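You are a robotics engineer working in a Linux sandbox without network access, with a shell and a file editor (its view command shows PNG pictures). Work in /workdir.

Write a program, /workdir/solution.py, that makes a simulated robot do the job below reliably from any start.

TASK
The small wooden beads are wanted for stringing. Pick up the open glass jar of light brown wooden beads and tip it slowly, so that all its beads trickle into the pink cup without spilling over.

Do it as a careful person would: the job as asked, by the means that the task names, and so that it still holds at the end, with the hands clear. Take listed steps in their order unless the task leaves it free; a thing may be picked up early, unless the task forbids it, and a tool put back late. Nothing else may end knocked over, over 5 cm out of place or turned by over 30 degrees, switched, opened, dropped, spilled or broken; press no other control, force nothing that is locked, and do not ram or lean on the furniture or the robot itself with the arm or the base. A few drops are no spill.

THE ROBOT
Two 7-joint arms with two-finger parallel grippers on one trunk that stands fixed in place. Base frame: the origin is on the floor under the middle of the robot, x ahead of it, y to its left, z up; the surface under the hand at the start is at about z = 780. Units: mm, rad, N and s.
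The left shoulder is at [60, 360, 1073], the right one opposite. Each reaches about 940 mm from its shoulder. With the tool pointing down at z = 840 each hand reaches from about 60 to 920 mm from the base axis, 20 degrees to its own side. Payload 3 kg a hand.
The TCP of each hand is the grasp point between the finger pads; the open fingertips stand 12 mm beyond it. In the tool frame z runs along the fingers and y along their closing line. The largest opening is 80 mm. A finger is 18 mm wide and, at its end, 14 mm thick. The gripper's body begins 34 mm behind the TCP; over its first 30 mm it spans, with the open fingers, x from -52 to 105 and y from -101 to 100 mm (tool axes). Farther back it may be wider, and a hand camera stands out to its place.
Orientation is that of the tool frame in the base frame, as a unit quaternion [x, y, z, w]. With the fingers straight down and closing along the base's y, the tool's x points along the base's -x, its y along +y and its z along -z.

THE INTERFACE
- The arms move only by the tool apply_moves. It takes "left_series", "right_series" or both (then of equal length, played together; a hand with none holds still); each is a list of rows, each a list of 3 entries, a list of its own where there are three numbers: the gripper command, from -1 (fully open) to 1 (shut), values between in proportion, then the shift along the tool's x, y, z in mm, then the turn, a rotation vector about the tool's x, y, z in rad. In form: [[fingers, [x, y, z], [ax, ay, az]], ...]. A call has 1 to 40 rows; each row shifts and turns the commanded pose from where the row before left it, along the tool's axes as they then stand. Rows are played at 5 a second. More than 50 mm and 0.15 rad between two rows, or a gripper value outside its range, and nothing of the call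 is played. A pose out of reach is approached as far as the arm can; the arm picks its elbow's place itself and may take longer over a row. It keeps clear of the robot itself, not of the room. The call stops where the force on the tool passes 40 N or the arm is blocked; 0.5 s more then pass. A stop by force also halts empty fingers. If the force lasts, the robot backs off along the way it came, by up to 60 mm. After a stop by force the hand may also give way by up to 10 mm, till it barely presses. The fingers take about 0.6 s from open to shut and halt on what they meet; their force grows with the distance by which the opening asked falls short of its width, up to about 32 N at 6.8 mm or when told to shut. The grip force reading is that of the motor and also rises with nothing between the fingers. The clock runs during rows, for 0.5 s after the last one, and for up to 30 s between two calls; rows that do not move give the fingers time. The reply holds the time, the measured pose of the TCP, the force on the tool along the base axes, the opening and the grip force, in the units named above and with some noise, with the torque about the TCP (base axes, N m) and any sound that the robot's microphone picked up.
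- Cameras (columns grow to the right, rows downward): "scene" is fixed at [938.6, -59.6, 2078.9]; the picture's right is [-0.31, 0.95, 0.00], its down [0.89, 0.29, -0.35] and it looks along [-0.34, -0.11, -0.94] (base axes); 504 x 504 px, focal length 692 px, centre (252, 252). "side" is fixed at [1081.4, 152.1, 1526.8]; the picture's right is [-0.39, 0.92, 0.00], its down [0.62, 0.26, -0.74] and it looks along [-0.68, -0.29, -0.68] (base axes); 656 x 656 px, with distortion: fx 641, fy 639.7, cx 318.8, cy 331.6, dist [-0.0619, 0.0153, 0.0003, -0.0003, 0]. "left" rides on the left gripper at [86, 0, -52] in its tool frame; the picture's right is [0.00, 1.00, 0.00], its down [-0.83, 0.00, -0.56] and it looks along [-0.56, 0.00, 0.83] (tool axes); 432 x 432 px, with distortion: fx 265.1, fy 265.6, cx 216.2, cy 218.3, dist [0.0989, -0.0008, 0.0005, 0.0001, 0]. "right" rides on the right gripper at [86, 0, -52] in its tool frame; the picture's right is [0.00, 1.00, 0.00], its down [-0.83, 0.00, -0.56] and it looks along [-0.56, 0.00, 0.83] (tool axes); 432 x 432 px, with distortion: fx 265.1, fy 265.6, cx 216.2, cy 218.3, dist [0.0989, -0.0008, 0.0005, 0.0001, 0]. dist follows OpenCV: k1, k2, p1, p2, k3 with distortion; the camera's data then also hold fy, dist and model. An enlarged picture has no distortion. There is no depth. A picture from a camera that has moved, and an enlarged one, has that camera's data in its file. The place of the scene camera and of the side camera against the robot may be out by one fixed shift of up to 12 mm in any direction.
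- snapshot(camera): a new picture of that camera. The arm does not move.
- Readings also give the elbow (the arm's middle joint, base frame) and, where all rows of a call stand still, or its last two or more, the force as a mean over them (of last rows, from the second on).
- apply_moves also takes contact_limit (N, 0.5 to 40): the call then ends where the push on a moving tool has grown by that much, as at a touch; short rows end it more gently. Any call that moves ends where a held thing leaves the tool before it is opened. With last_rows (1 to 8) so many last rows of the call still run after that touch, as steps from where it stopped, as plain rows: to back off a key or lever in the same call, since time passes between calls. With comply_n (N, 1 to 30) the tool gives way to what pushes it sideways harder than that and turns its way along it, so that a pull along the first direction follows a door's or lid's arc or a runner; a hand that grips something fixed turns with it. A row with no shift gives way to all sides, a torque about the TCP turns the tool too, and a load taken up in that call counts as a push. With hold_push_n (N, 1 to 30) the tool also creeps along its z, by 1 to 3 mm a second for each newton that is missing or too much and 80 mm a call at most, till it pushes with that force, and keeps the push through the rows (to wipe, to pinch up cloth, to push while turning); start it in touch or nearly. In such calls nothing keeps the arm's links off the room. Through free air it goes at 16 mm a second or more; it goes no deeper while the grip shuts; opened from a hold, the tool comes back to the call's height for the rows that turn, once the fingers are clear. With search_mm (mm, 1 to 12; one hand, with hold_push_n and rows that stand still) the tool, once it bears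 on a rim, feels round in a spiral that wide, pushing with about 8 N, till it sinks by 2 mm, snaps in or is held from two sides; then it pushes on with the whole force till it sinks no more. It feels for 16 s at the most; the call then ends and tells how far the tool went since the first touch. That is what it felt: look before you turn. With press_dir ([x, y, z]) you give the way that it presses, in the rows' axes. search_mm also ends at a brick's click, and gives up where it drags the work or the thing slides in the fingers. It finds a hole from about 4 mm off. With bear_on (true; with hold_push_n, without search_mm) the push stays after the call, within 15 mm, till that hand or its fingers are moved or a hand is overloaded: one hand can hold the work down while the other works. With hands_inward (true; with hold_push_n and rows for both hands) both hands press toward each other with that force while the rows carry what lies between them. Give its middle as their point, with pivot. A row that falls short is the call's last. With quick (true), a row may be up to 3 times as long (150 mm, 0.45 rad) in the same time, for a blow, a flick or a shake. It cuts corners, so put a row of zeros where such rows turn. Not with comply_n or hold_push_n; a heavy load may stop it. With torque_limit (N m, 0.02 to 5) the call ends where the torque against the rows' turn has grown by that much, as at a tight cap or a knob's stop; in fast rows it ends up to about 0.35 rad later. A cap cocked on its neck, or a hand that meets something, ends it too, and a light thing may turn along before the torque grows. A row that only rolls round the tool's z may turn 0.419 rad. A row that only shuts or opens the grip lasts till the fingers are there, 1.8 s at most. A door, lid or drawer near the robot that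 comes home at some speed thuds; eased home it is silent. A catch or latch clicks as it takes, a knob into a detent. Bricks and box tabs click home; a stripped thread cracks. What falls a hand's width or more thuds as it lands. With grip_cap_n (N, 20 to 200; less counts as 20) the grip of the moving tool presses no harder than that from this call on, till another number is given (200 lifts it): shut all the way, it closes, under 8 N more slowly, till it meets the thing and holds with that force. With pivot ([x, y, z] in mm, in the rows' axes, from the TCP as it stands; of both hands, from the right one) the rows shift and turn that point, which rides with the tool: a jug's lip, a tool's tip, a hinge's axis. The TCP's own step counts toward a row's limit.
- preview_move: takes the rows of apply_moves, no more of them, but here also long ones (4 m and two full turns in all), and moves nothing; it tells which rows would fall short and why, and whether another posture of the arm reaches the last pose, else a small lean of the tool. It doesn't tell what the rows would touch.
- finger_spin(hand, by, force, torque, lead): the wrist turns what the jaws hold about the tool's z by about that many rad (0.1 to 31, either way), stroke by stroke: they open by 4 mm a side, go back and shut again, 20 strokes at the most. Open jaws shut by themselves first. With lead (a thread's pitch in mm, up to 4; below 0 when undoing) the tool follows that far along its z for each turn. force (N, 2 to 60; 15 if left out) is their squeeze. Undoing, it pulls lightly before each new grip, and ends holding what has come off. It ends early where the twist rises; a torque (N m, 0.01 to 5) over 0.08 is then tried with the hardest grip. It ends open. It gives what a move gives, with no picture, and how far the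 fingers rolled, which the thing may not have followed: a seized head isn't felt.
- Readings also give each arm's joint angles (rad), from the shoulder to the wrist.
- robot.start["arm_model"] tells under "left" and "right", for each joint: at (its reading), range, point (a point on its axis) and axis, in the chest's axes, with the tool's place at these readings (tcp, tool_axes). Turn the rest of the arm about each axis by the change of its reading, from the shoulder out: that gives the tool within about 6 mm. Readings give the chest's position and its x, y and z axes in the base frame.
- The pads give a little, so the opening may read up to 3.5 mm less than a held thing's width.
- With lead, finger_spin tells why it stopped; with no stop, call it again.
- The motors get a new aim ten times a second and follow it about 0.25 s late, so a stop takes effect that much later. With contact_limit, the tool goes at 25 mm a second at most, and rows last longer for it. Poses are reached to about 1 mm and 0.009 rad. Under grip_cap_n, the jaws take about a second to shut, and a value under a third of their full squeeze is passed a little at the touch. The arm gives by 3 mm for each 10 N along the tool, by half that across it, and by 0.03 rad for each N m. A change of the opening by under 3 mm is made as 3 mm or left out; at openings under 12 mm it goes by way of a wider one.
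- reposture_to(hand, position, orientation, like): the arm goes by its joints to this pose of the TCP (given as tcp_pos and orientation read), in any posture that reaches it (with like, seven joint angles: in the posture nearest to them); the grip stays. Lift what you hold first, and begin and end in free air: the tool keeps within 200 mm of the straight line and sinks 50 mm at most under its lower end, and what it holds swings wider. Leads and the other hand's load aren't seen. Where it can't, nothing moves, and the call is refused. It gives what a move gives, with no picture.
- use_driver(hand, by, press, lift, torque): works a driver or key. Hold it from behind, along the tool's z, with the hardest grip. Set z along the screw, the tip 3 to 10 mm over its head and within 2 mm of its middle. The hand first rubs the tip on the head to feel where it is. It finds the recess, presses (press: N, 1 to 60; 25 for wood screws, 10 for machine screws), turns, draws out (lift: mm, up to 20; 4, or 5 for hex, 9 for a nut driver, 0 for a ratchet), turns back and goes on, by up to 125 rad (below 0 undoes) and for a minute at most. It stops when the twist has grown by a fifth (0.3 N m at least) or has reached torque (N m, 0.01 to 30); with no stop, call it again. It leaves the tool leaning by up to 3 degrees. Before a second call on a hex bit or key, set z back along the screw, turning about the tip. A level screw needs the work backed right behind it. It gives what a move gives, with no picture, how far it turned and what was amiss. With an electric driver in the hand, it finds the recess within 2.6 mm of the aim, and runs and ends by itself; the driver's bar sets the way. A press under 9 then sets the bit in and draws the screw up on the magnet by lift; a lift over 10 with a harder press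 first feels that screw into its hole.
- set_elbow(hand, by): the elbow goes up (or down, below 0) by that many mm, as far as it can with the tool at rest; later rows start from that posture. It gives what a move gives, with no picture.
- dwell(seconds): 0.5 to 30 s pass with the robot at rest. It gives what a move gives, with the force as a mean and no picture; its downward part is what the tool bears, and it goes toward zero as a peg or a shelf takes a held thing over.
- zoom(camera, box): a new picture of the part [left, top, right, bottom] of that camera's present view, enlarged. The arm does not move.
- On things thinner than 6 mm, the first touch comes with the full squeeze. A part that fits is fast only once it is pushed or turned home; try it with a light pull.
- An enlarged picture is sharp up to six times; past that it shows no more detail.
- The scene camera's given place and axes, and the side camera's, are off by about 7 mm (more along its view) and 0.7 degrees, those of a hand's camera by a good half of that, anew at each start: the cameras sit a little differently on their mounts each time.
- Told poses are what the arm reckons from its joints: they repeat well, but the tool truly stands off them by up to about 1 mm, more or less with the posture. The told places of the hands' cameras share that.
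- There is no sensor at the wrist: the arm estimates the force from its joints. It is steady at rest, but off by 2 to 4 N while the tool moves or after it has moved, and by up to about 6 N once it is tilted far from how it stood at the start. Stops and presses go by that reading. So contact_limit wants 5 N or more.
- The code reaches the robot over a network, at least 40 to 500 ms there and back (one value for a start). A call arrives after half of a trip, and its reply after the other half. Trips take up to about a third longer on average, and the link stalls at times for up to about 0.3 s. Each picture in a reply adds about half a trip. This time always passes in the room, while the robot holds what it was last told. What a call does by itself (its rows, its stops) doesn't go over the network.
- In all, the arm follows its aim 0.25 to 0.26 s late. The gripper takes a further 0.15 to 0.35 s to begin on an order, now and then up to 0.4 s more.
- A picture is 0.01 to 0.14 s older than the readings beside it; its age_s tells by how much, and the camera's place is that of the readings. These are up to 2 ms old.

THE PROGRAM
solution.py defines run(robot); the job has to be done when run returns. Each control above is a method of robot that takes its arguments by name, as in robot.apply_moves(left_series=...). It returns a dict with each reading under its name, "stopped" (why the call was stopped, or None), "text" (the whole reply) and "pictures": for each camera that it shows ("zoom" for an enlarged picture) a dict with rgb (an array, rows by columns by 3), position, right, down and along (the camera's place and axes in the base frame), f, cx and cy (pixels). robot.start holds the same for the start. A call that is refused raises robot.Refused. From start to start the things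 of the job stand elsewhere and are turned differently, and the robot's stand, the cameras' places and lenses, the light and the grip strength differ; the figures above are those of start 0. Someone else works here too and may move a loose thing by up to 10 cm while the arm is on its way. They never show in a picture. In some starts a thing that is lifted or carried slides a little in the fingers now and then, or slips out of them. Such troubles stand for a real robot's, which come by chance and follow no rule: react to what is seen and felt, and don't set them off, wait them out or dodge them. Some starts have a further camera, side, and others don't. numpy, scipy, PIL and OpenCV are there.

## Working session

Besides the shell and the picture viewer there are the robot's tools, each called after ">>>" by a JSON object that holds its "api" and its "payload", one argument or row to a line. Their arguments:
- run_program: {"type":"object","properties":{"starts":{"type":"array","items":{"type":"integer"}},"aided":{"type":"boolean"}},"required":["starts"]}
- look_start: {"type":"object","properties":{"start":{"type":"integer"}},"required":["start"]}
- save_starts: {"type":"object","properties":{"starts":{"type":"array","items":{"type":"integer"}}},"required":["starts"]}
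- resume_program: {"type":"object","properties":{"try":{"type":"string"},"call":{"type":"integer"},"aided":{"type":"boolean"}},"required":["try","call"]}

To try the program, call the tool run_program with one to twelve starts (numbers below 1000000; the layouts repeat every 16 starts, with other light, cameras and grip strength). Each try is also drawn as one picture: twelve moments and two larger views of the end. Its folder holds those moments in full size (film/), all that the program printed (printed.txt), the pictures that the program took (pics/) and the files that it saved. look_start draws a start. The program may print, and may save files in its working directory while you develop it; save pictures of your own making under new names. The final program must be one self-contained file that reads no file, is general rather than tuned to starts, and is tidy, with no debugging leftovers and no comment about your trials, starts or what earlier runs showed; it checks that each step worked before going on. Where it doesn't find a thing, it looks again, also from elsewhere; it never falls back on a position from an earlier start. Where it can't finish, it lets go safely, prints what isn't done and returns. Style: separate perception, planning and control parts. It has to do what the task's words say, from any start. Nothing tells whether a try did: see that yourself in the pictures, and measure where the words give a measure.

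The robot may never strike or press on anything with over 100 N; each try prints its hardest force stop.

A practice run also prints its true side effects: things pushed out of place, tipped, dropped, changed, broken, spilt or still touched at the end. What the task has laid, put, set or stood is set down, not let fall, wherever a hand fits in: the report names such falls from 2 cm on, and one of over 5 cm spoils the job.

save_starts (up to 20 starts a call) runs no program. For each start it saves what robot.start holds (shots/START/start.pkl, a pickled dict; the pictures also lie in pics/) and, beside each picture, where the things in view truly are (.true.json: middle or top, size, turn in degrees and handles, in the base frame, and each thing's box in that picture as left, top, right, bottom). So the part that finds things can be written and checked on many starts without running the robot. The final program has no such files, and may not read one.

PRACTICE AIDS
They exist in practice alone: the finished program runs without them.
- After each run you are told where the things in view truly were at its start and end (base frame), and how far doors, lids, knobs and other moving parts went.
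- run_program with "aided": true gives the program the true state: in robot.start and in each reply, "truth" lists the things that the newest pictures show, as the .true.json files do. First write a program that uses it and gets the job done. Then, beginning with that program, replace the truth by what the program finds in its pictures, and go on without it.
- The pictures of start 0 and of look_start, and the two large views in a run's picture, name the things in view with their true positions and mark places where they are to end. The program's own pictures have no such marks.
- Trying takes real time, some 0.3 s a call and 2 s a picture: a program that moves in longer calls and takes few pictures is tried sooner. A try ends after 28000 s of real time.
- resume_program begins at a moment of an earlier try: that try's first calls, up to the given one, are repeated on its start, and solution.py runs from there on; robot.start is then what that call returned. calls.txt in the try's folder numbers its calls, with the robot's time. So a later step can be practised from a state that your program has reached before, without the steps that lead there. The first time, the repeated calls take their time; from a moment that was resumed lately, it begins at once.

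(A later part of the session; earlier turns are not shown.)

>>> {"api": "run_program", "payload": {
  "starts": [32,33,34,35,36,37,38,39,40,41,42,45],
  "aided": true
}}

```text
start 32: the program ran to its end; ended at 143 s after 74 calls; force stops 0; side effects: none; picture: runs/012_start32/film.png
truly, at the start (base frame, mm): jar of wooden beads middle [818.0, -88.0, 829.0], turned -148.0 degrees; weighing cup middle [541.0, -251.0, 818.0], turned -90.0 degrees; lid middle [693.0, -318.0, 874.0], turned -135.0 degrees; jar of turquoise glass beads middle [693.0, -318.0, 829.0], turned -135.0 degrees; water jug middle [753.0, -470.0, 852.0], turned -45.0 degrees
truly, at the end (base frame, mm): jar of wooden beads middle [822.0, -92.0, 829.0], turned -148.0 degrees; weighing cup middle [541.0, -251.0, 818.0], turned -90.0 degrees; start key of the ultrasonic cleaner middle [879.0, -158.0, 831.0], slid to -0.0 (shut 0.0, open 2.0); bead scale tare button middle [964.0, -31.0, 803.0], slid to -0.0 (shut 0.0, open 2.0); lid middle [742.0, -233.0, 787.0], turned -135.0 degrees; lid of the ultrasonic cleaner middle [947.0, -225.0, 890.0], turned to -0.0 degrees (shut 0.0, open 102.0); lid middle [693.0, -318.0, 874.0], turned -135.0 degrees; ultrasonic cleaner middle [938.0, -216.0, 833.0], turned -135.0 degrees; jar of turquoise glass beads middle [693.0, -318.0, 829.0], turned -135.0 degrees
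truly, parts that move: start key of the ultrasonic cleaner slides from 0 (shut) to 2 (open) mm: -0 at the start, -0 to -0 on the way, -0 at the end; bead scale tare button slides from 0 (shut) to 2 (open) mm: -0 at the start, -0 to -0 on the way, -0 at the end; lid of the ultrasonic cleaner turns from 0 (shut) to 102 (open) degrees: -0 at the start, -0 to -0 on the way, -0 at the end
Not done: the left hand could not draw back.

start 33: the program ran to its end; ended at 133 s after 76 calls; force stops 0; side effects: none; picture: runs/012_start33/film.png
truly, at the start (base frame, mm): jar of wooden beads middle [782.0, 178.0, 829.0], turned 86.0 degrees; weighing cup middle [666.0, -105.0, 818.0], turned -46.0 degrees; lid middle [658.0, -283.0, 874.0], turned -135.0 degrees; jar of turquoise glass beads middle [658.0, -283.0, 829.0], turned -135.0 degrees; lid middle [707.0, -198.0, 787.0], turned -135.0 degrees; water jug middle [718.0, -435.0, 852.0], turned -45.0 degrees
truly, at the end (base frame, mm): jar of wooden beads middle [783.0, 177.0, 829.0], turned 86.0 degrees; weighing cup middle [666.0, -105.0, 818.0], turned -46.0 degrees
truly, parts that move: bead scale tare button slides from 0 (shut) to 2 (open) mm: -0 at the start, -0 to -0 on the way, -0 at the end; start key of the ultrasonic cleaner slides from 0 (shut) to 2 (open) mm: -0 at the start, -0 to -0 on the way, -0 at the end; lid of the ultrasonic cleaner turns from 0 (shut) to 102 (open) degrees: -0 at the start, -0 to -0 on the way, -0 at the end
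Done: the beads are in the pink cup and the empty jar stands

start 34: the program ran to its end; ended at 158 s after 102 calls; force stops 0; side effects: none; picture: runs/012_start34/film.png
truly, at the start (base frame, mm): jar of wooden beads middle [776.0, 214.0, 829.0], turned -46.0 degrees; weighing cup middle [506.0, -101.0, 818.0], turned 49.0 degrees; lid middle [693.0, -247.0, 874.0], turned -135.0 degrees; jar of turquoise glass beads middle [693.0, -247.0, 829.0], turned -135.0 degrees; lid middle [742.0, -163.0, 787.0], turned -135.0 degrees; water jug middle [753.0, -400.0, 852.0], turned -45.0 degrees; lid of the ultrasonic cleaner middle [947.0, -155.0, 890.0], turned to -0.0 degrees (shut 0.0, open 102.0); start key of the ultrasonic cleaner middle [879.0, -87.0, 831.0], slid to -0.0 (shut 0.0, open 2.0); ultrasonic cleaner middle [938.0, -146.0, 833.0], turned -135.0 degrees
truly, at the end (base frame, mm): jar of wooden beads middle [776.0, 214.0, 829.0], turned -35.0 degrees; weighing cup middle [506.0, -101.0, 818.0], turned 49.0 degrees
truly, parts that move: lid of the ultrasonic cleaner turns from 0 (shut) to 102 (open) degrees: -0 at the start, -0 to -0 on the way, -0 at the end; start key of the ultrasonic cleaner slides from 0 (shut) to 2 (open) mm: -0 at the start, -0 to -0 on the way, -0 at the end; bead scale tare button slides from 0 (shut) to 2 (open) mm: -0 at the start, -0 to -0 on the way, -0 at the end
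The jar slipped out of the fingers; looking for it.
   !! moved jar of wooden beads [719.0, 142.0, 833.0] [728.0, 146.0, 829.0]
Done: the beads are in the pink cup and the empty jar stands

start 35: the program ran to its end; ended at 138 s after 80 calls; force stops 0; side effects: none; picture: runs/012_start35/film.png
truly, at the start (base frame, mm): jar of wooden beads middle [846.0, 88.0, 829.0], turned 37.0 degrees; weighing cup middle [522.0, -105.0, 818.0], turned -60.0 degrees; lid middle [693.0, -247.0, 874.0], turned -135.0 degrees; jar of turquoise glass beads middle [693.0, -247.0, 829.0], turned -135.0 degrees; water jug middle [753.0, -400.0, 852.0], turned -45.0 degrees
truly, at the end (base frame, mm): jar of wooden beads middle [847.0, 87.0, 829.0], turned 36.0 degrees; weighing cup middle [522.0, -105.0, 818.0], turned -60.0 degrees; bead scale tare button middle [964.0, 40.0, 803.0], slid to -0.0 (shut 0.0, open 2.0); start key of the ultrasonic cleaner middle [879.0, -87.0, 831.0], slid to -0.0 (shut 0.0, open 2.0)
truly, parts that move: bead scale tare button slides from 0 (shut) to 2 (open) mm: -0 at the start, -0 to -0 on the way, -0 at the end; start key of the ultrasonic cleaner slides from 0 (shut) to 2 (open) mm: -0 at the start, -0 to -0 on the way, -0 at the end; lid of the ultrasonic cleaner turns from 0 (shut) to 102 (open) degrees: -0 at the start, -0 to -0 on the way, -0 at the end
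Done: the beads are in the pink cup and the empty jar stands

start 36: the program ran to its end; ended at 174 s after 95 calls; force stops 0; side effects: none; picture: runs/012_start36/film.png
truly, at the start (base frame, mm): jar of wooden beads middle [658.0, 174.0, 829.0], turned 162.0 degrees; weighing cup middle [453.0, -106.0, 818.0], turned 1.0 degrees; lid middle [587.0, -283.0, 874.0], turned -135.0 degrees; jar of turquoise glass beads middle [587.0, -283.0, 829.0], turned -135.0 degrees; lid middle [636.0, -198.0, 787.0], turned -135.0 degrees; lid of the ultrasonic cleaner middle [841.0, -190.0, 890.0], turned to -0.0 degrees (shut 0.0, open 102.0); start key of the ultrasonic cleaner middle [773.0, -122.0, 831.0], slid to -0.0 (shut 0.0, open 2.0); water jug middle [647.0, -435.0, 852.0], turned -45.0 degrees; ultrasonic cleaner middle [832.0, -181.0, 833.0], turned -135.0 degrees
truly, at the end (base frame, mm): jar of wooden beads middle [662.0, 167.0, 829.0], turned 167.0 degrees; weighing cup middle [453.0, -106.0, 818.0], turned 1.0 degrees; lid middle [587.0, -283.0, 874.0], turned -135.0 degrees
truly, parts that move: lid of the ultrasonic cleaner turns from 0 (shut) to 102 (open) degrees: -0 at the start, -0 to -0 on the way, -0 at the end; start key of the ultrasonic cleaner slides from 0 (shut) to 2 (open) mm: -0 at the start, -0 to -0 on the way, -0 at the end; bead scale tare button slides from 0 (shut) to 2 (open) mm: -0 at the start, -0 to -0 on the way, -0 at the end
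Not done: some beads seem to be left in the jar.

start 37: the program ran to its end; ended at 121 s after 72 calls; force stops 0; side effects: none; picture: runs/012_start37/film.png
truly, at the start (base frame, mm): jar of wooden beads middle [608.0, 91.0, 829.0], turned 151.0 degrees; weighing cup middle [623.0, -67.0, 818.0], turned -48.0 degrees; lid middle [622.0, -247.0, 874.0], turned -135.0 degrees; jar of turquoise glass beads middle [622.0, -247.0, 829.0], turned -135.0 degrees; lid of the ultrasonic cleaner middle [876.0, -155.0, 890.0], turned to -0.0 degrees (shut 0.0, open 102.0); lid middle [672.0, -163.0, 787.0], turned -135.0 degrees; water jug middle [682.0, -400.0, 852.0], turned -45.0 degrees; start key of the ultrasonic cleaner middle [808.0, -87.0, 831.0], slid to -0.0 (shut 0.0, open 2.0)
truly, at the end (base frame, mm): jar of wooden beads middle [607.0, 90.0, 829.0], turned 151.0 degrees; weighing cup middle [623.0, -67.0, 818.0], turned -49.0 degrees
truly, parts that move: lid of the ultrasonic cleaner turns from 0 (shut) to 102 (open) degrees: -0 at the start, -0 to -0 on the way, -0 at the end; start key of the ultrasonic cleaner slides from 0 (shut) to 2 (open) mm: -0 at the start, -0 to -0 on the way, -0 at the end; bead scale tare button slides from 0 (shut) to 2 (open) mm: -0 at the start, -0 to -0 on the way, -0 at the end
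Done: the beads are in the pink cup and the empty jar stands

start 38: the program ran to its end; ended at 127 s after 70 calls; force stops 0; side effects: none; picture: runs/012_start38/film.png
truly, at the start (base frame, mm): jar of wooden beads middle [715.0, -94.0, 829.0], turned -175.0 degrees; weighing cup middle [556.0, -166.0, 818.0], turned -77.0 degrees; lid middle [622.0, -318.0, 874.0], turned -135.0 degrees; water jug middle [682.0, -470.0, 852.0], turned -45.0 degrees; jar of turquoise glass beads middle [622.0, -318.0, 829.0], turned -135.0 degrees
truly, at the end (base frame, mm): jar of wooden beads middle [715.0, -96.0, 829.0], turned -175.0 degrees; weighing cup middle [556.0, -166.0, 818.0], turned -77.0 degrees; start key of the ultrasonic cleaner middle [808.0, -158.0, 831.0], slid to -0.0 (shut 0.0, open 2.0); bead scale tare button middle [894.0, -31.0, 803.0], slid to -0.0 (shut 0.0, open 2.0); lid of the ultrasonic cleaner middle [876.0, -225.0, 890.0], turned to -0.0 degrees (shut 0.0, open 102.0); lid middle [672.0, -233.0, 787.0], turned -135.0 degrees; ultrasonic cleaner middle [867.0, -216.0, 833.0], turned -135.0 degrees; lid middle [622.0, -318.0, 874.0], turned -135.0 degrees; bead scale middle [993.0, -53.0, 793.0], turned -135.0 degrees
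truly, parts that move: bead scale tare button slides from 0 (shut) to 2 (open) mm: -0 at the start, -0 to -0 on the way, -0 at the end; start key of the ultrasonic cleaner slides from 0 (shut) to 2 (open) mm: -0 at the start, -0 to -0 on the way, -0 at the end; lid of the ultrasonic cleaner turns from 0 (shut) to 102 (open) degrees: -0 at the start, -0 to -0 on the way, -0 at the end
Not done: the left hand could not draw back.

start 39: the program ran to its end; ended at 136 s after 82 calls; force stops 0; side effects: none; picture: runs/012_start39/film.png
truly, at the start (base frame, mm): jar of wooden beads middle [817.0, 204.0, 829.0], turned 174.0 degrees; weighing cup middle [454.0, -95.0, 818.0], turned 133.0 degrees; lid middle [693.0, -247.0, 874.0], turned -135.0 degrees; jar of turquoise glass beads middle [693.0, -247.0, 829.0], turned -135.0 degrees; water jug middle [753.0, -399.0, 852.0], turned -45.0 degrees
truly, at the end (base frame, mm): jar of wooden beads middle [819.0, 202.0, 829.0], turned 174.0 degrees; weighing cup middle [454.0, -95.0, 818.0], turned 133.0 degrees
truly, parts that move: bead scale tare button slides from 0 (shut) to 2 (open) mm: -0 at the start, -0 to -0 on the way, -0 at the end; start key of the ultrasonic cleaner slides from 0 (shut) to 2 (open) mm: -0 at the start, -0 to -0 on the way, -0 at the end; lid of the ultrasonic cleaner turns from 0 (shut) to 102 (open) degrees: -0 at the start, -0 to -0 on the way, -0 at the end
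Not done: the left hand could not draw back.

start 40: the program ran to its end; ended at 126 s after 76 calls; force stops 0; side effects: none; picture: runs/012_start40/film.png
truly, at the start (base frame, mm): jar of wooden beads middle [703.0, 0.0, 829.0], turned -46.0 degrees; weighing cup middle [484.0, -142.0, 818.0], turned -145.0 degrees; lid middle [658.0, -283.0, 874.0], turned -135.0 degrees; jar of turquoise glass beads middle [658.0, -283.0, 829.0], turned -135.0 degrees; water jug middle [718.0, -435.0, 852.0], turned -45.0 degrees; lid middle [707.0, -198.0, 787.0], turned -135.0 degrees; lid of the ultrasonic cleaner middle [911.0, -190.0, 890.0], turned to -0.0 degrees (shut 0.0, open 102.0)
truly, at the end (base frame, mm): jar of wooden beads middle [704.0, -1.0, 829.0], turned -54.0 degrees; weighing cup middle [484.0, -142.0, 818.0], turned -145.0 degrees; bead scale tare button middle [929.0, 4.0, 803.0], slid to -0.0 (shut 0.0, open 2.0); start key of the ultrasonic cleaner middle [844.0, -122.0, 831.0], slid to -0.0 (shut 0.0, open 2.0)
truly, parts that move: lid of the ultrasonic cleaner turns from 0 (shut) to 102 (open) degrees: -0 at the start, -0 to -0 on the way, -0 at the end; bead scale tare button slides from 0 (shut) to 2 (open) mm: -0 at the start, -0 to -0 on the way, -0 at the end; start key of the ultrasonic cleaner slides from 0 (shut) to 2 (open) mm: -0 at the start, -0 to -0 on the way, -0 at the end
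Done: the beads are in the pink cup and the empty jar stands

start 41: the program ran to its end; ended at 128 s after 72 calls; force stops 0; side effects: none; picture: runs/012_start41/film.png
truly, at the start (base frame, mm): jar of wooden beads middle [662.0, 71.0, 829.0], turned -54.0 degrees; weighing cup middle [519.0, -146.0, 818.0], turned 48.0 degrees; lid middle [658.0, -212.0, 874.0], turned -135.0 degrees; jar of turquoise glass beads middle [658.0, -212.0, 829.0], turned -135.0 degrees; water jug middle [718.0, -364.0, 852.0], turned -45.0 degrees; lid middle [707.0, -127.0, 787.0], turned -135.0 degrees; lid of the ultrasonic cleaner middle [911.0, -119.0, 890.0], turned to -0.0 degrees (shut 0.0, open 102.0); start key of the ultrasonic cleaner middle [844.0, -51.0, 831.0], slid to -0.0 (shut 0.0, open 2.0)
truly, at the end (base frame, mm): jar of wooden beads middle [662.0, 70.0, 829.0], turned -61.0 degrees; weighing cup middle [519.0, -146.0, 818.0], turned 48.0 degrees; start key of the ultrasonic cleaner middle [844.0, -51.0, 831.0], slid to -0.0 (shut 0.0, open 2.0); bead scale tare button middle [929.0, 75.0, 803.0], slid to -0.0 (shut 0.0, open 2.0)
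truly, parts that move: lid of the ultrasonic cleaner turns from 0 (shut) to 102 (open) degrees: -0 at the start, -0 to -0 on the way, -0 at the end; start key of the ultrasonic cleaner slides from 0 (shut) to 2 (open) mm: -0 at the start, -0 to -0 on the way, -0 at the end; bead scale tare button slides from 0 (shut) to 2 (open) mm: -0 at the start, -0 to -0 on the way, -0 at the end
Done: the beads are in the pink cup and the empty jar stands

start 42: the program ran to its end; ended at 144 s after 80 calls; force stops 0; side effects: none; picture: runs/012_start42/film.png
truly, at the start (base frame, mm): jar of wooden beads middle [639.0, 14.0, 829.0], turned -81.0 degrees; weighing cup middle [429.0, -290.0, 818.0], turned -44.0 degrees; lid middle [622.0, -318.0, 874.0], turned -135.0 degrees; jar of turquoise glass beads middle [622.0, -318.0, 829.0], turned -135.0 degrees; water jug middle [682.0, -470.0, 852.0], turned -45.0 degrees
truly, at the end (base frame, mm): jar of wooden beads middle [639.0, 14.0, 829.0], turned -89.0 degrees; weighing cup middle [429.0, -290.0, 818.0], turned -44.0 degrees; lid middle [622.0, -318.0, 874.0], turned -135.0 degrees
truly, parts that move: bead scale tare button slides from 0 (shut) to 2 (open) mm: -0 at the start, -0 to -0 on the way, -0 at the end; start key of the ultrasonic cleaner slides from 0 (shut) to 2 (open) mm: -0 at the start, -0 to -0 on the way, -0 at the end; lid of the ultrasonic cleaner turns from 0 (shut) to 102 (open) degrees: -0 at the start, -0 to -0 on the way, -0 at the end
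Done: the beads are in the pink cup and the empty jar stands

start 45: the program ran to its end; ended at 138 s after 76 calls; force stops 0; side effects: none; picture: runs/012_start45/film.png
truly, at the start (base frame, mm): jar of wooden beads middle [739.0, 101.0, 829.0], turned -36.0 degrees; weighing cup middle [631.0, -174.0, 818.0], turned -1.0 degrees; lid middle [728.0, -283.0, 874.0], turned -135.0 degrees; jar of turquoise glass beads middle [728.0, -283.0, 829.0], turned -135.0 degrees; water jug middle [789.0, -435.0, 852.0], turned -45.0 degrees; lid middle [778.0, -198.0, 787.0], turned -135.0 degrees
truly, at the end (base frame, mm): jar of wooden beads middle [740.0, 98.0, 829.0], turned -37.0 degrees; weighing cup middle [631.0, -174.0, 818.0], turned -1.0 degrees
truly, parts that move: bead scale tare button slides from 0 (shut) to 2 (open) mm: -0 at the start, -0 to -0 on the way, -0 at the end; start key of the ultrasonic cleaner slides from 0 (shut) to 2 (open) mm: -0 at the start, -0 to -0 on the way, -0 at the end; lid of the ultrasonic cleaner turns from 0 (shut) to 102 (open) degrees: -0 at the start, -0 to -0 on the way, -0 at the end
Done: the beads are in the pink cup and the empty jar stands
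```

```bash
cd /workdir && ls && cat src/a_head.py src/g_ctl.py
```

```text
base0.py
build.sh
dev.py
kin0.py
lib.py
mont.py
pics
runs
shots
sm.sh
solution.py
src
start0
t_common.py
t_log.py
t_replay.py
view
z_dev.py
z_fault.py
"""Pours the wooden beads from their open jar into the pink cup and stands the jar back.

The left hand takes the jar from the side with its camera on top, so that the camera
sees into the jar's mouth and watches the grip and the cup while the jar is tipped.
Lengths are in mm, angles in rad unless a name says otherwise; places are in the base frame.
"""
import itertools
from collections import namedtuple

import cv2
import numpy as np
from scipy import ndimage
from scipy.optimize import least_squares, minimize
from scipy.spatial.transform import Rotation

UP = np.array([0.0, 0.0, 1.0])
TABLE_Z = 780.0

JAR_RADIUS, JAR_HEIGHT, LIP_RADIUS = 36.0, 98.0, 27.5
JAR_PROFILE = ([0.0, 72.0, 84.0, JAR_HEIGHT], [JAR_RADIUS, JAR_RADIUS, 30.0, 29.5])
COLLAR_HEIGHT, COLLAR_RADIUS, COLLAR_HALF_WIDTH = 82.3, 28.5, 1.4  # the shiny band at the foot of the jar's neck
CUP_HEIGHT, CUP_FOOT_RADIUS, CUP_RIM_RADIUS = 75.0, 31.0, 41.5


class Trouble(Exception):
    """A step failed in a way that the program cannot mend."""


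class Pose(namedtuple("Pose", "pos rot")):
    """A rigid placement; a @ b composes two of them."""

    def __matmul__(self, other):
        return Pose(self.pos + self.rot @ other.pos, self.rot @ other.rot)

    def inverse(self):
        return Pose(-self.rot.T @ self.pos, self.rot.T)

    def apply(self, points):
        return np.asarray(points) @ self.rot.T + self.pos

    def shifted(self, offset):
        return Pose(self.pos + offset, self.rot)


def turn(vector):
    return Rotation.from_rotvec(vector).as_matrix()


def turn_vector(matrix):
    return Rotation.from_matrix(matrix).as_rotvec()


def level(heading):
    """The horizontal unit vector of a heading."""
    return np.array([np.cos(heading), np.sin(heading), 0.0])


def on_table(xy, height=0.0):
    return np.array([xy[0], xy[1], TABLE_Z + height])


def unit_circle(count):
    angles = np.linspace(0.0, 2 * np.pi, count, endpoint=False)
    return np.stack([np.cos(angles), np.sin(angles), np.zeros(count)], axis=-1)


def grid_offsets(reach, step):
    """Horizontal offsets on a square grid, within reach of the origin."""
    ticks = np.arange(-np.floor(reach / step), np.floor(reach / step) + 1) * step
    offsets = np.array([(x, y, 0.0) for x in ticks for y in ticks])
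    return offsets[np.linalg.norm(offsets, axis=1) <= reach + 1e-6]


def portions(items, most):
    """A list cut into parts of about equal length, none longer than most."""
    cuts = np.linspace(0, len(items), int(np.ceil(len(items) / most)) + 1).round().astype(int)
    return [items[begin:end] for begin, end in zip(cuts, cuts[1:])]


# ----------------------------------------------------------------------------------------
# Control
# ----------------------------------------------------------------------------------------

OPEN, SHUT = -1.0, 1.0
TOUCH_N = 7.0
MAX_ROWS = 40


class Hand:
    """One arm with its gripper and its camera."""

    def __init__(self, robot, side):
        self.robot, self.side = robot, side
        self.reading = robot.start
        self.fingers = OPEN
        self.camera_shifts = []

    @property
    def tool(self):
        return Pose(np.array(self.reading[f"{self.side}_tcp_pos"], float),
                    Rotation.from_quat(self.reading[f"{self.side}_orientation"]).as_matrix())

    @property
    def joints(self):
        return np.array(self.reading[f"{self.side}_joint angles"], float)

    @property
    def opening(self):
        return self.reading[f"{self.side}_gripper_width"]

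    def series(self, poses):
        """The rows that lead from the present pose through poses, under their argument's name."""
        steps = [a.inverse() @ b for a, b in zip([self.tool, *poses], poses)]
        rows = [[self.fingers, step.pos.tolist(), turn_vector(step.rot).tolist()] for step in steps]
        return {f"{self.side}_series": rows}

    def can_follow(self, stops):
        return "fall short" not in self.robot.preview_move(**self.series(stops))["text"]

    def follow(self, stops, step=25.0, swing=0.08, **limits):
        """Moves through stops, a row at least for each; tells whether the last one was reached."""
        for part in portions(subdivide([self.tool, *stops], step, swing)[1:], MAX_ROWS):
            self.reading = self.robot.apply_moves(**self.series(part), **limits)
            if self.reading["stopped"] or not self.is_at(part[-1]):
                return False
        return True

    def is_at(self, pose):
        distance, angle = gap(self.tool, pose)
        return distance < 4.0 and angle < 0.04

    def reposture(self, goal, like):
        """Goes to goal by the joints, in a posture like the given one; tells whether it got there."""
        try:
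            self.reading = self.robot.reposture_to(hand=self.side, position=goal.pos.tolist(), like=like.tolist(),
                                                   orientation=Rotation.from_matrix(goal.rot).as_quat().tolist())
        except self.robot.Refused:
            return False
        return self.is_at(goal)

    def set_fingers(self, command):
        self.fingers = command
        self.reading = self.robot.apply_moves(**self.series([self.tool] * 4))

    def dwell(self, seconds):
        self.reading = self.robot.dwell(seconds=seconds)

    def calibrate(self, picture):
        """Adds a measure of the camera's true place, from a picture of the open fingers."""
        shift, score = measure_camera_shift(View(picture), self.tool, self.opening)
        if score > 0.55:
            self.camera_shifts.append(shift)

    def camera_shift(self):
        return self.tool.rot @ np.median(self.camera_shifts or [np.zeros(3)], axis=0)


class Cameras:
    """Takes pictures and turns them into views."""

    def __init__(self, robot, hands):
        self.robot = robot
        self.hands = {hand.side: hand for hand in hands}
        self.fixed = [name for name in ("scene", "side") if name in robot.start["pictures"]]

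    def view(self, camera, picture):
        return View(picture, self.hands[camera].camera_shift()) if camera in self.hands else View(picture)

    def look(self, camera, calibrate=False):
        picture = self.robot.snapshot(camera=camera)["pictures"][camera]
        if calibrate:
            self.hands[camera].calibrate(picture)
        return self.view(camera, picture)

    def close_up(self, camera, view, point, span):
        """An enlarged view, span mm wide, around a point that the camera's view shows."""
        half = np.clip(span * view.pixels_per_mm(point) / 2, 30.0, view.size.min() / 2)
        middle = np.clip(view.project(point), half, view.size - half)
        box = [int(edge) for edge in (*(middle - half), *(middle + half))]
        return self.view(camera, self.robot.zoom(camera=camera, box=box)["pictures"]["zoom"])
```

```bash
cd /workdir && cat src/h_job.py
```

```text
class Dropped(Trouble):
    """The jar left the fingers."""


class Tracker:
    """What is known of the jar, the cup and the room, kept up to date by looking."""

    LOOKOUT = Pose(np.array([380.0, -430.0, 1230.0]), turn(UP * np.radians(50.0)) @ np.diag([-1.0, 1.0, -1.0]))
    ASIDE = np.array([520.0, 400.0, 1200.0])
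    MOVED, FARTHEST_MOVE = 15.0, 140.0

    def __init__(self, robot, hand, watcher):
        self.start, self.hand, self.watcher = robot.start, hand, watcher
        self.cameras = Cameras(robot, (hand, watcher))
        self.room = Room()
        self.jar = self.cup = None  # where they stand
        self.cup_from_afar = None  # the cup's place as the lookout sees it, with that camera's own error
        self.hold = None  # the jar's pose in the tool, while it is held

    def survey(self):
        """Posts the right hand as a lookout, finds the jar and the cup, and maps what else stands on the table."""
        for hand in (self.hand, self.watcher):
            hand.calibrate(self.start["pictures"][hand.side])
        views = [(name, self.cameras.view(name, picture)) for name, picture in self.start["pictures"].items()]
        if not (self.watcher.follow([self.LOOKOUT], step=40.0, swing=0.13)
                or self.watcher.reposture(self.LOOKOUT, self.watcher.joints)):
            raise Trouble("the right hand did not reach its lookout")
        views.append(("right", self.cameras.look("right", calibrate=True)))
        views += [(name, self.cameras.look(name)) for name in self.cameras.fixed]
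        self.locate_cup()
        self.locate_jar()
        for name, view in views:
            self.map_view(name, view)

    def map_view(self, camera, view):
        self.room.add(view, 18.0 if camera in self.cameras.fixed else 8.0, jar_body(standing_jar(self.jar), 15.0))
        self.room.leave_out(self.jar, JAR_RADIUS + 34.0)
        self.room.leave_out(self.cup, CUP_RIM_RADIUS + 22.0)
        self.room.settle()

    def views(self, cameras):
        """Views from one camera after another; then again, with the empty left hand moved out of the way."""
        yield from ((camera, self.cameras.look(camera)) for camera in cameras)
        if self.hold is None:
            self.hand.follow([Pose(self.ASIDE, self.hand.tool.rot)], step=40.0)
            yield from ((camera, self.cameras.look(camera)) for camera in cameras)

    def locate_cup(self):
        """Finds the cup anew."""
        for _, view in self.views(("right", *self.cameras.fixed, "left")):
            found = find_cup(view)
            if found:
                self.cup = self.cup_from_afar = found[0]
                return
        raise Trouble("the pink cup was not found")

    def sight_cup(self, view, share):
        """Where a view shows the cup, if it is near its last place and that share of its outline is seen."""
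        found = find_cup(view)
        if found and found[1] >= share and np.linalg.norm(found[0] - self.cup) < self.FARTHEST_MOVE:
            return found[0]
        return None

    def cup_stays(self, if_hidden=True):
        """Whether the lookout sees the cup where it saw it before; a new place is noted."""
        seen = self.sight_cup(self.cameras.look("right"), 0.6)
        if seen is None:
            return if_hidden
        if np.linalg.norm(seen - self.cup_from_afar) < self.MOVED:
            return True
        self.cup = self.cup_from_afar = seen
        return False

    def aim_at_cup(self, view):
        """Takes the cup's exact place from the left hand's near view; fails if the cup has been moved."""
        seen = self.sight_cup(view, 0.45)
        if seen is None or np.linalg.norm(seen - self.cup) > 1.5 * self.MOVED:
            return self.cup_stays(if_hidden=False)
        self.cup = seen
        return True

    def cup_has_beads(self):
        for _, view in self.views(("right", *self.cameras.fixed, "left")):
            seen = self.sight_cup(view, 0.6)
            if seen is not None and bead_share(view, seen) > 0.03:
                return True
        return False

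    def locate_jar(self):
        """Finds the standing jar anew: near its last place if it has one, else by its beads."""
        if self.jar is not None and self.track_jar(self.cameras.look("left")) is not None:
            return
        for camera, view in self.views((*self.cameras.fixed, "right", "left")):
            searches = [] if self.jar is None else [(self.jar, self.FARTHEST_MOVE)]
            searches += [(heap, 55.0) for _, heap in bead_heaps(view)
                         if np.linalg.norm(heap - self.cup) > CUP_RIM_RADIUS + 15.0]
            for near, reach in searches:
                close_up = self.cameras.close_up(camera, view, on_table(near, 70.0), 2 * reach + 110.0)
                found = find_standing_jar(close_up, near, reach)
                if found:
                    self.jar = found[0]
                    return
        raise Trouble("the open jar was not found standing on the table")

    def track_jar(self, view):
        """Measures the standing jar anew; gives how far it is from where it was thought to be, or None."""
        found = find_standing_jar(view, self.jar, self.FARTHEST_MOVE)
        if not found:
            return None
        moved = np.linalg.norm(found[0] - self.jar)
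        self.jar = found[0]
        return moved

    def note_grip(self):
        """Measures how the jar sits in the fingers that have just shut on it."""
        self.hold, _ = measure_hold(self.cameras.look("left"), self.hand.tool, planned_hold(), 3.0, 0.0)

    def check_grip(self):
        if self.hold is not None and ("left the tool" in str(self.hand.reading["stopped"])
                                      or abs(self.hand.opening - 2 * JAR_RADIUS) > 6.0):
            self.jar, self.hold = (self.hand.tool @ self.hold).pos[:2], None
            raise Dropped("the jar left the fingers")

    def track_hold(self):
        """Checks that the jar is held and measures how it sits; gives the hand's view."""
        self.check_grip()
        view = self.cameras.look("left")
        self.hold, score = measure_hold(view, self.hand.tool, self.hold, 7.5, 0.07)
        if score < 0.28:
            self.hold, _ = measure_hold(view, self.hand.tool, self.hold, 21.0, 0.1)
        return view

    def held_jar(self):
        return self.hand.tool @ self.hold

    def jar_is_empty(self):
        view = self.track_hold()
        return beads_left(view, self.held_jar()) < 12.0


class Job:
    """The steps of the job."""

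    CHECK_TILTS_DEG = (30.0, 52.0, 68.0, 80.0, 92.0, 104.0, 116.0, 128.0, 140.0, LAST_TILT_DEG)
    FURTHER_TILTS_DEG = (158.0, 165.0, 165.0)
    CUP_IN_VIEW_DEG = (20.0, 95.0)
    TRICKLE_FROM_DEG = 68.0
    TRIES = 6

    def __init__(self, robot):
        self.hand = Hand(robot, "left")
        self.known = Tracker(robot, self.hand, Hand(robot, "right"))
        self.planner = Planner(Arm(robot.start, "left"), self.known.room)
        self.home = None  # the jar's pose where it was first taken
        self.pour = self.pour_cup = None  # the way of tipping, and the place that it aims at
        self.tilt_deg = 0.0
        self.poured = self.emptied = False

    def do(self):
        self.known.survey()
        for _ in range(self.TRIES):
            try:
                self.take_jar()
                if not self.poured:
                    self.empty_jar()
                self.stand_back()
                break
            except Dropped:
                print("The jar slipped out of the fingers; looking for it.")
                self.withdraw()
                self.known.locate_jar()
        else:
            raise Trouble("the jar keeps slipping out of the fingers")
        self.check_end()

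    def go(self, stops, complaint, **options):
        reached = self.hand.follow(stops, **options)
        self.known.check_grip()
        if not reached:
            raise Trouble(complaint)

    def take_jar(self):
        shunned = []
        for _ in range(self.TRIES):
            heading, posture = self.planner.grasp(self.known.jar, self.known.cup, shunned)
            if self.approach(heading, posture) and self.grip(heading):
                return
            shunned.append(heading)
            self.withdraw()
            self.known.locate_cup()
            self.known.locate_jar()
        raise Trouble("the jar could not be taken")

    def approach(self, heading, posture):
        """Brings the open fingers round the jar, looking on the way; fails if something has been moved."""
        known = self.known
        if not self.hand.reposture(approach_pose(known.jar, heading, *APPROACH[0]), posture):
            return False
        for index, stop in enumerate((*APPROACH[1:], (0.0, 0.0))):
            is_far = index < 2
            view = known.cameras.look("left", calibrate=is_far and self.home is None)
            moved = known.track_jar(view)
            if moved is None or moved > known.MOVED * (3 if index == 0 else 1) or not known.cup_stays():
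                return False
            if is_far:
                known.map_view("left", view)
            limits = {"step": 8.0, "contact_limit": TOUCH_N} if stop == (0.0, 0.0) else {}
            if not self.hand.follow([approach_pose(known.jar, heading, *stop)], **limits):
                return False
        moved = known.track_jar(known.cameras.look("left"))
        return moved is not None and moved < 6.0

    def grip(self, heading):
        """Shuts the fingers on the jar and lifts it a little; fails if they don't meet it."""
        self.hand.set_fingers(SHUT)
        if abs(self.hand.opening - 2 * JAR_RADIUS) > 4.0:
            return False
        self.home = self.home or standing_jar(self.known.jar, heading)
        self.known.note_grip()
        self.go([self.hand.tool.shifted(UP * CARRY_HEIGHT)], "the jar could not be lifted", step=8.0)
        self.known.track_hold()
        return True

    def withdraw(self):
        """Opens the fingers and draws the hand back and up, clear of the jar."""
        self.known.hold = None
        if self.hand.fingers != OPEN:
            self.hand.set_fingers(OPEN)
        tool = self.hand.tool
        away = -tool.rot[:, 2] * [1.0, 1.0, 0.0] if self.tilt_deg < 20.0 else np.zeros(3)
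        rise = TABLE_Z + GRIP_HEIGHT + APPROACH[0][1] - tool.pos[2]
        self.tilt_deg = 0.0
        if rise > 10.0:
            self.go([tool.shifted(away * 65.0 + UP * 5.0), tool.shifted(away * 170.0 + UP * rise)],
                    "the left hand could not draw back")

    def tool_for(self, jar):
        """The tool's pose that puts the held jar in a given pose."""
        return jar @ self.known.hold.inverse()

    def carry(self, jar):
        """Carries the upright jar to a pose in short legs; breaks off if the cup has been moved."""
        path = subdivide(carry_stops(self.hand.tool, self.tool_for(jar)), 16.0, 0.075)[1:]
        for leg in portions(path, 6):
            if not self.known.cup_stays():
                return False
            self.go(leg, "the jar could not be carried")
        return True

    def empty_jar(self):
        shunned = []
        for _ in range(self.TRIES):
            self.pour, self.pour_cup = self.choose_pour(shunned), self.known.cup
            if self.carry(self.pour.jar_pose(self.pour_cup, 0.0)):
                self.poured = self.trickle()
                self.right_jar()
                shunned.append(self.pour)
            self.known.track_hold()
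            if self.poured:
                return
            self.known.locate_cup()
        raise Trouble("the jar could not be tipped over the cup")

    def choose_pour(self, shunned):
        """The best way of tipping that is unlike the shunned ones and that the arm says it can follow."""
        tool, hold, cup = self.hand.tool, self.known.hold, self.known.cup
        for pour in self.planner.pours(tool, self.hand.joints, hold, cup):
            if (not any(np.allclose(pour, other, atol=0.1) for other in shunned)
                    and self.hand.can_follow(pour.tool_stops(tool, hold, cup))):
                return pour
        raise Trouble("the arm cannot follow any way of tipping the jar over the cup")

    def trickle(self):
        """Tips the jar in stages until it is empty; breaks off if the cup has been moved or the arm falls short."""
        for tilt_deg in self.CHECK_TILTS_DEG:
            view = self.known.track_hold()
            in_view = self.CUP_IN_VIEW_DEG[0] < self.tilt_deg < self.CUP_IN_VIEW_DEG[1]
            if not (self.known.aim_at_cup(view) if in_view else self.known.cup_stays()):
                return False
            self.pour_cup = self.known.cup
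            if not self.tilt_to(tilt_deg, 2.0 if tilt_deg <= self.TRICKLE_FROM_DEG else 0.8):
                return False
        self.emptied = self.drain()
        return True

    def drain(self):
        """Lets the last beads run, rocking the jar and tipping it further if some stay; tells whether all left."""
        for tilt_deg in self.FURTHER_TILTS_DEG:
            self.hand.dwell(1.5)
            if self.known.jar_is_empty():
                return True
            self.tilt_to(LAST_TILT_DEG - 20.0, 2.0)
            further = self.tipping(self.tilt_deg, tilt_deg, 8.0)
            has_room = self.planner.rate(further, self.hand.joints, self.known.cup, self.known.hold) > 0.0
            self.tilt_to(tilt_deg if has_room and self.hand.can_follow(further) else LAST_TILT_DEG, 1.5)
        self.hand.dwell(1.5)
        return self.known.jar_is_empty()

    def tipping(self, start_deg, goal_deg, rate_deg):
        """The tool's poses from one tilt to another, rate_deg apart."""
        tilts = np.linspace(start_deg, goal_deg, int(np.ceil(abs(goal_deg - start_deg) / rate_deg)) + 1)
        return [self.tool_for(self.pour.jar_pose(self.pour_cup, tilt)) for tilt in tilts]

    def tilt_to(self, goal_deg, rate_deg):
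        """Tips the jar by rate_deg a row; tells whether that tilt was reached."""
        start_deg, self.tilt_deg = self.tilt_deg, max(self.tilt_deg, goal_deg)
        reached = self.hand.follow(self.tipping(start_deg, goal_deg, rate_deg), step=12.0, swing=0.12)
        self.known.check_grip()
        self.tilt_deg = goal_deg if reached else np.degrees(np.arccos(self.known.held_jar().rot[2, 2]))
        return reached

    def right_jar(self):
        if self.tilt_deg > 0.0 and not self.tilt_to(0.0, 3.0):
            raise Trouble("the jar could not be turned upright again")

    def stand_back(self):
        """Stands the jar where it was taken and lets go."""
        for _ in range(self.TRIES):
            jar = self.planner.place(self.hand.tool, self.hand.joints, self.known.hold, self.known.cup, self.home)
            if self.carry(jar.shifted(UP * CARRY_HEIGHT)):
                self.set_down(jar)
                return
        raise Trouble("the cup does not stay in its place")

    def set_down(self, jar):
        """Lowers the jar until the table bears it, and lets go."""
        self.known.track_hold()
        self.go([self.tool_for(jar.shifted(UP * 10.0))], "the jar could not be lowered", step=8.0)
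        self.known.track_hold()
        down = self.tool_for(jar)
        for _ in range(3):
            self.hand.follow([down.shifted(-UP * 3.0)], step=1.5, contact_limit=TOUCH_N)
            self.known.check_grip()
            if self.hand.tool.pos[2] < down.pos[2] + 2.5:
                break
        self.known.jar = jar.pos[:2]
        self.withdraw()

    def check_end(self):
        if not self.emptied:
            raise Trouble("some beads seem to be left in the jar")
        self.known.locate_jar()
        if not self.known.cup_has_beads():
            raise Trouble("the pink cup is not seen standing with beads in it")

    def give_up(self):
        """Stands a held jar on the table and clears the hand, as far as that can be done."""
        try:
            if self.known.hold is not None:
                self.right_jar()
                self.stand_back()
        except Dropped:
            print("The jar slipped out of the fingers.")
        self.withdraw()


def run(robot):
    job = Job(robot)
    try:
        job.do()
        print("Done: the beads are in the pink cup and the empty jar stands on the table.")
    except (Trouble, robot.Refused) as trouble:
        print(f"Not done: {trouble}.")
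        try:
            job.give_up()
        except (Trouble, robot.Refused) as further:
            print(f"The hand could not be cleared: {further}.")
```

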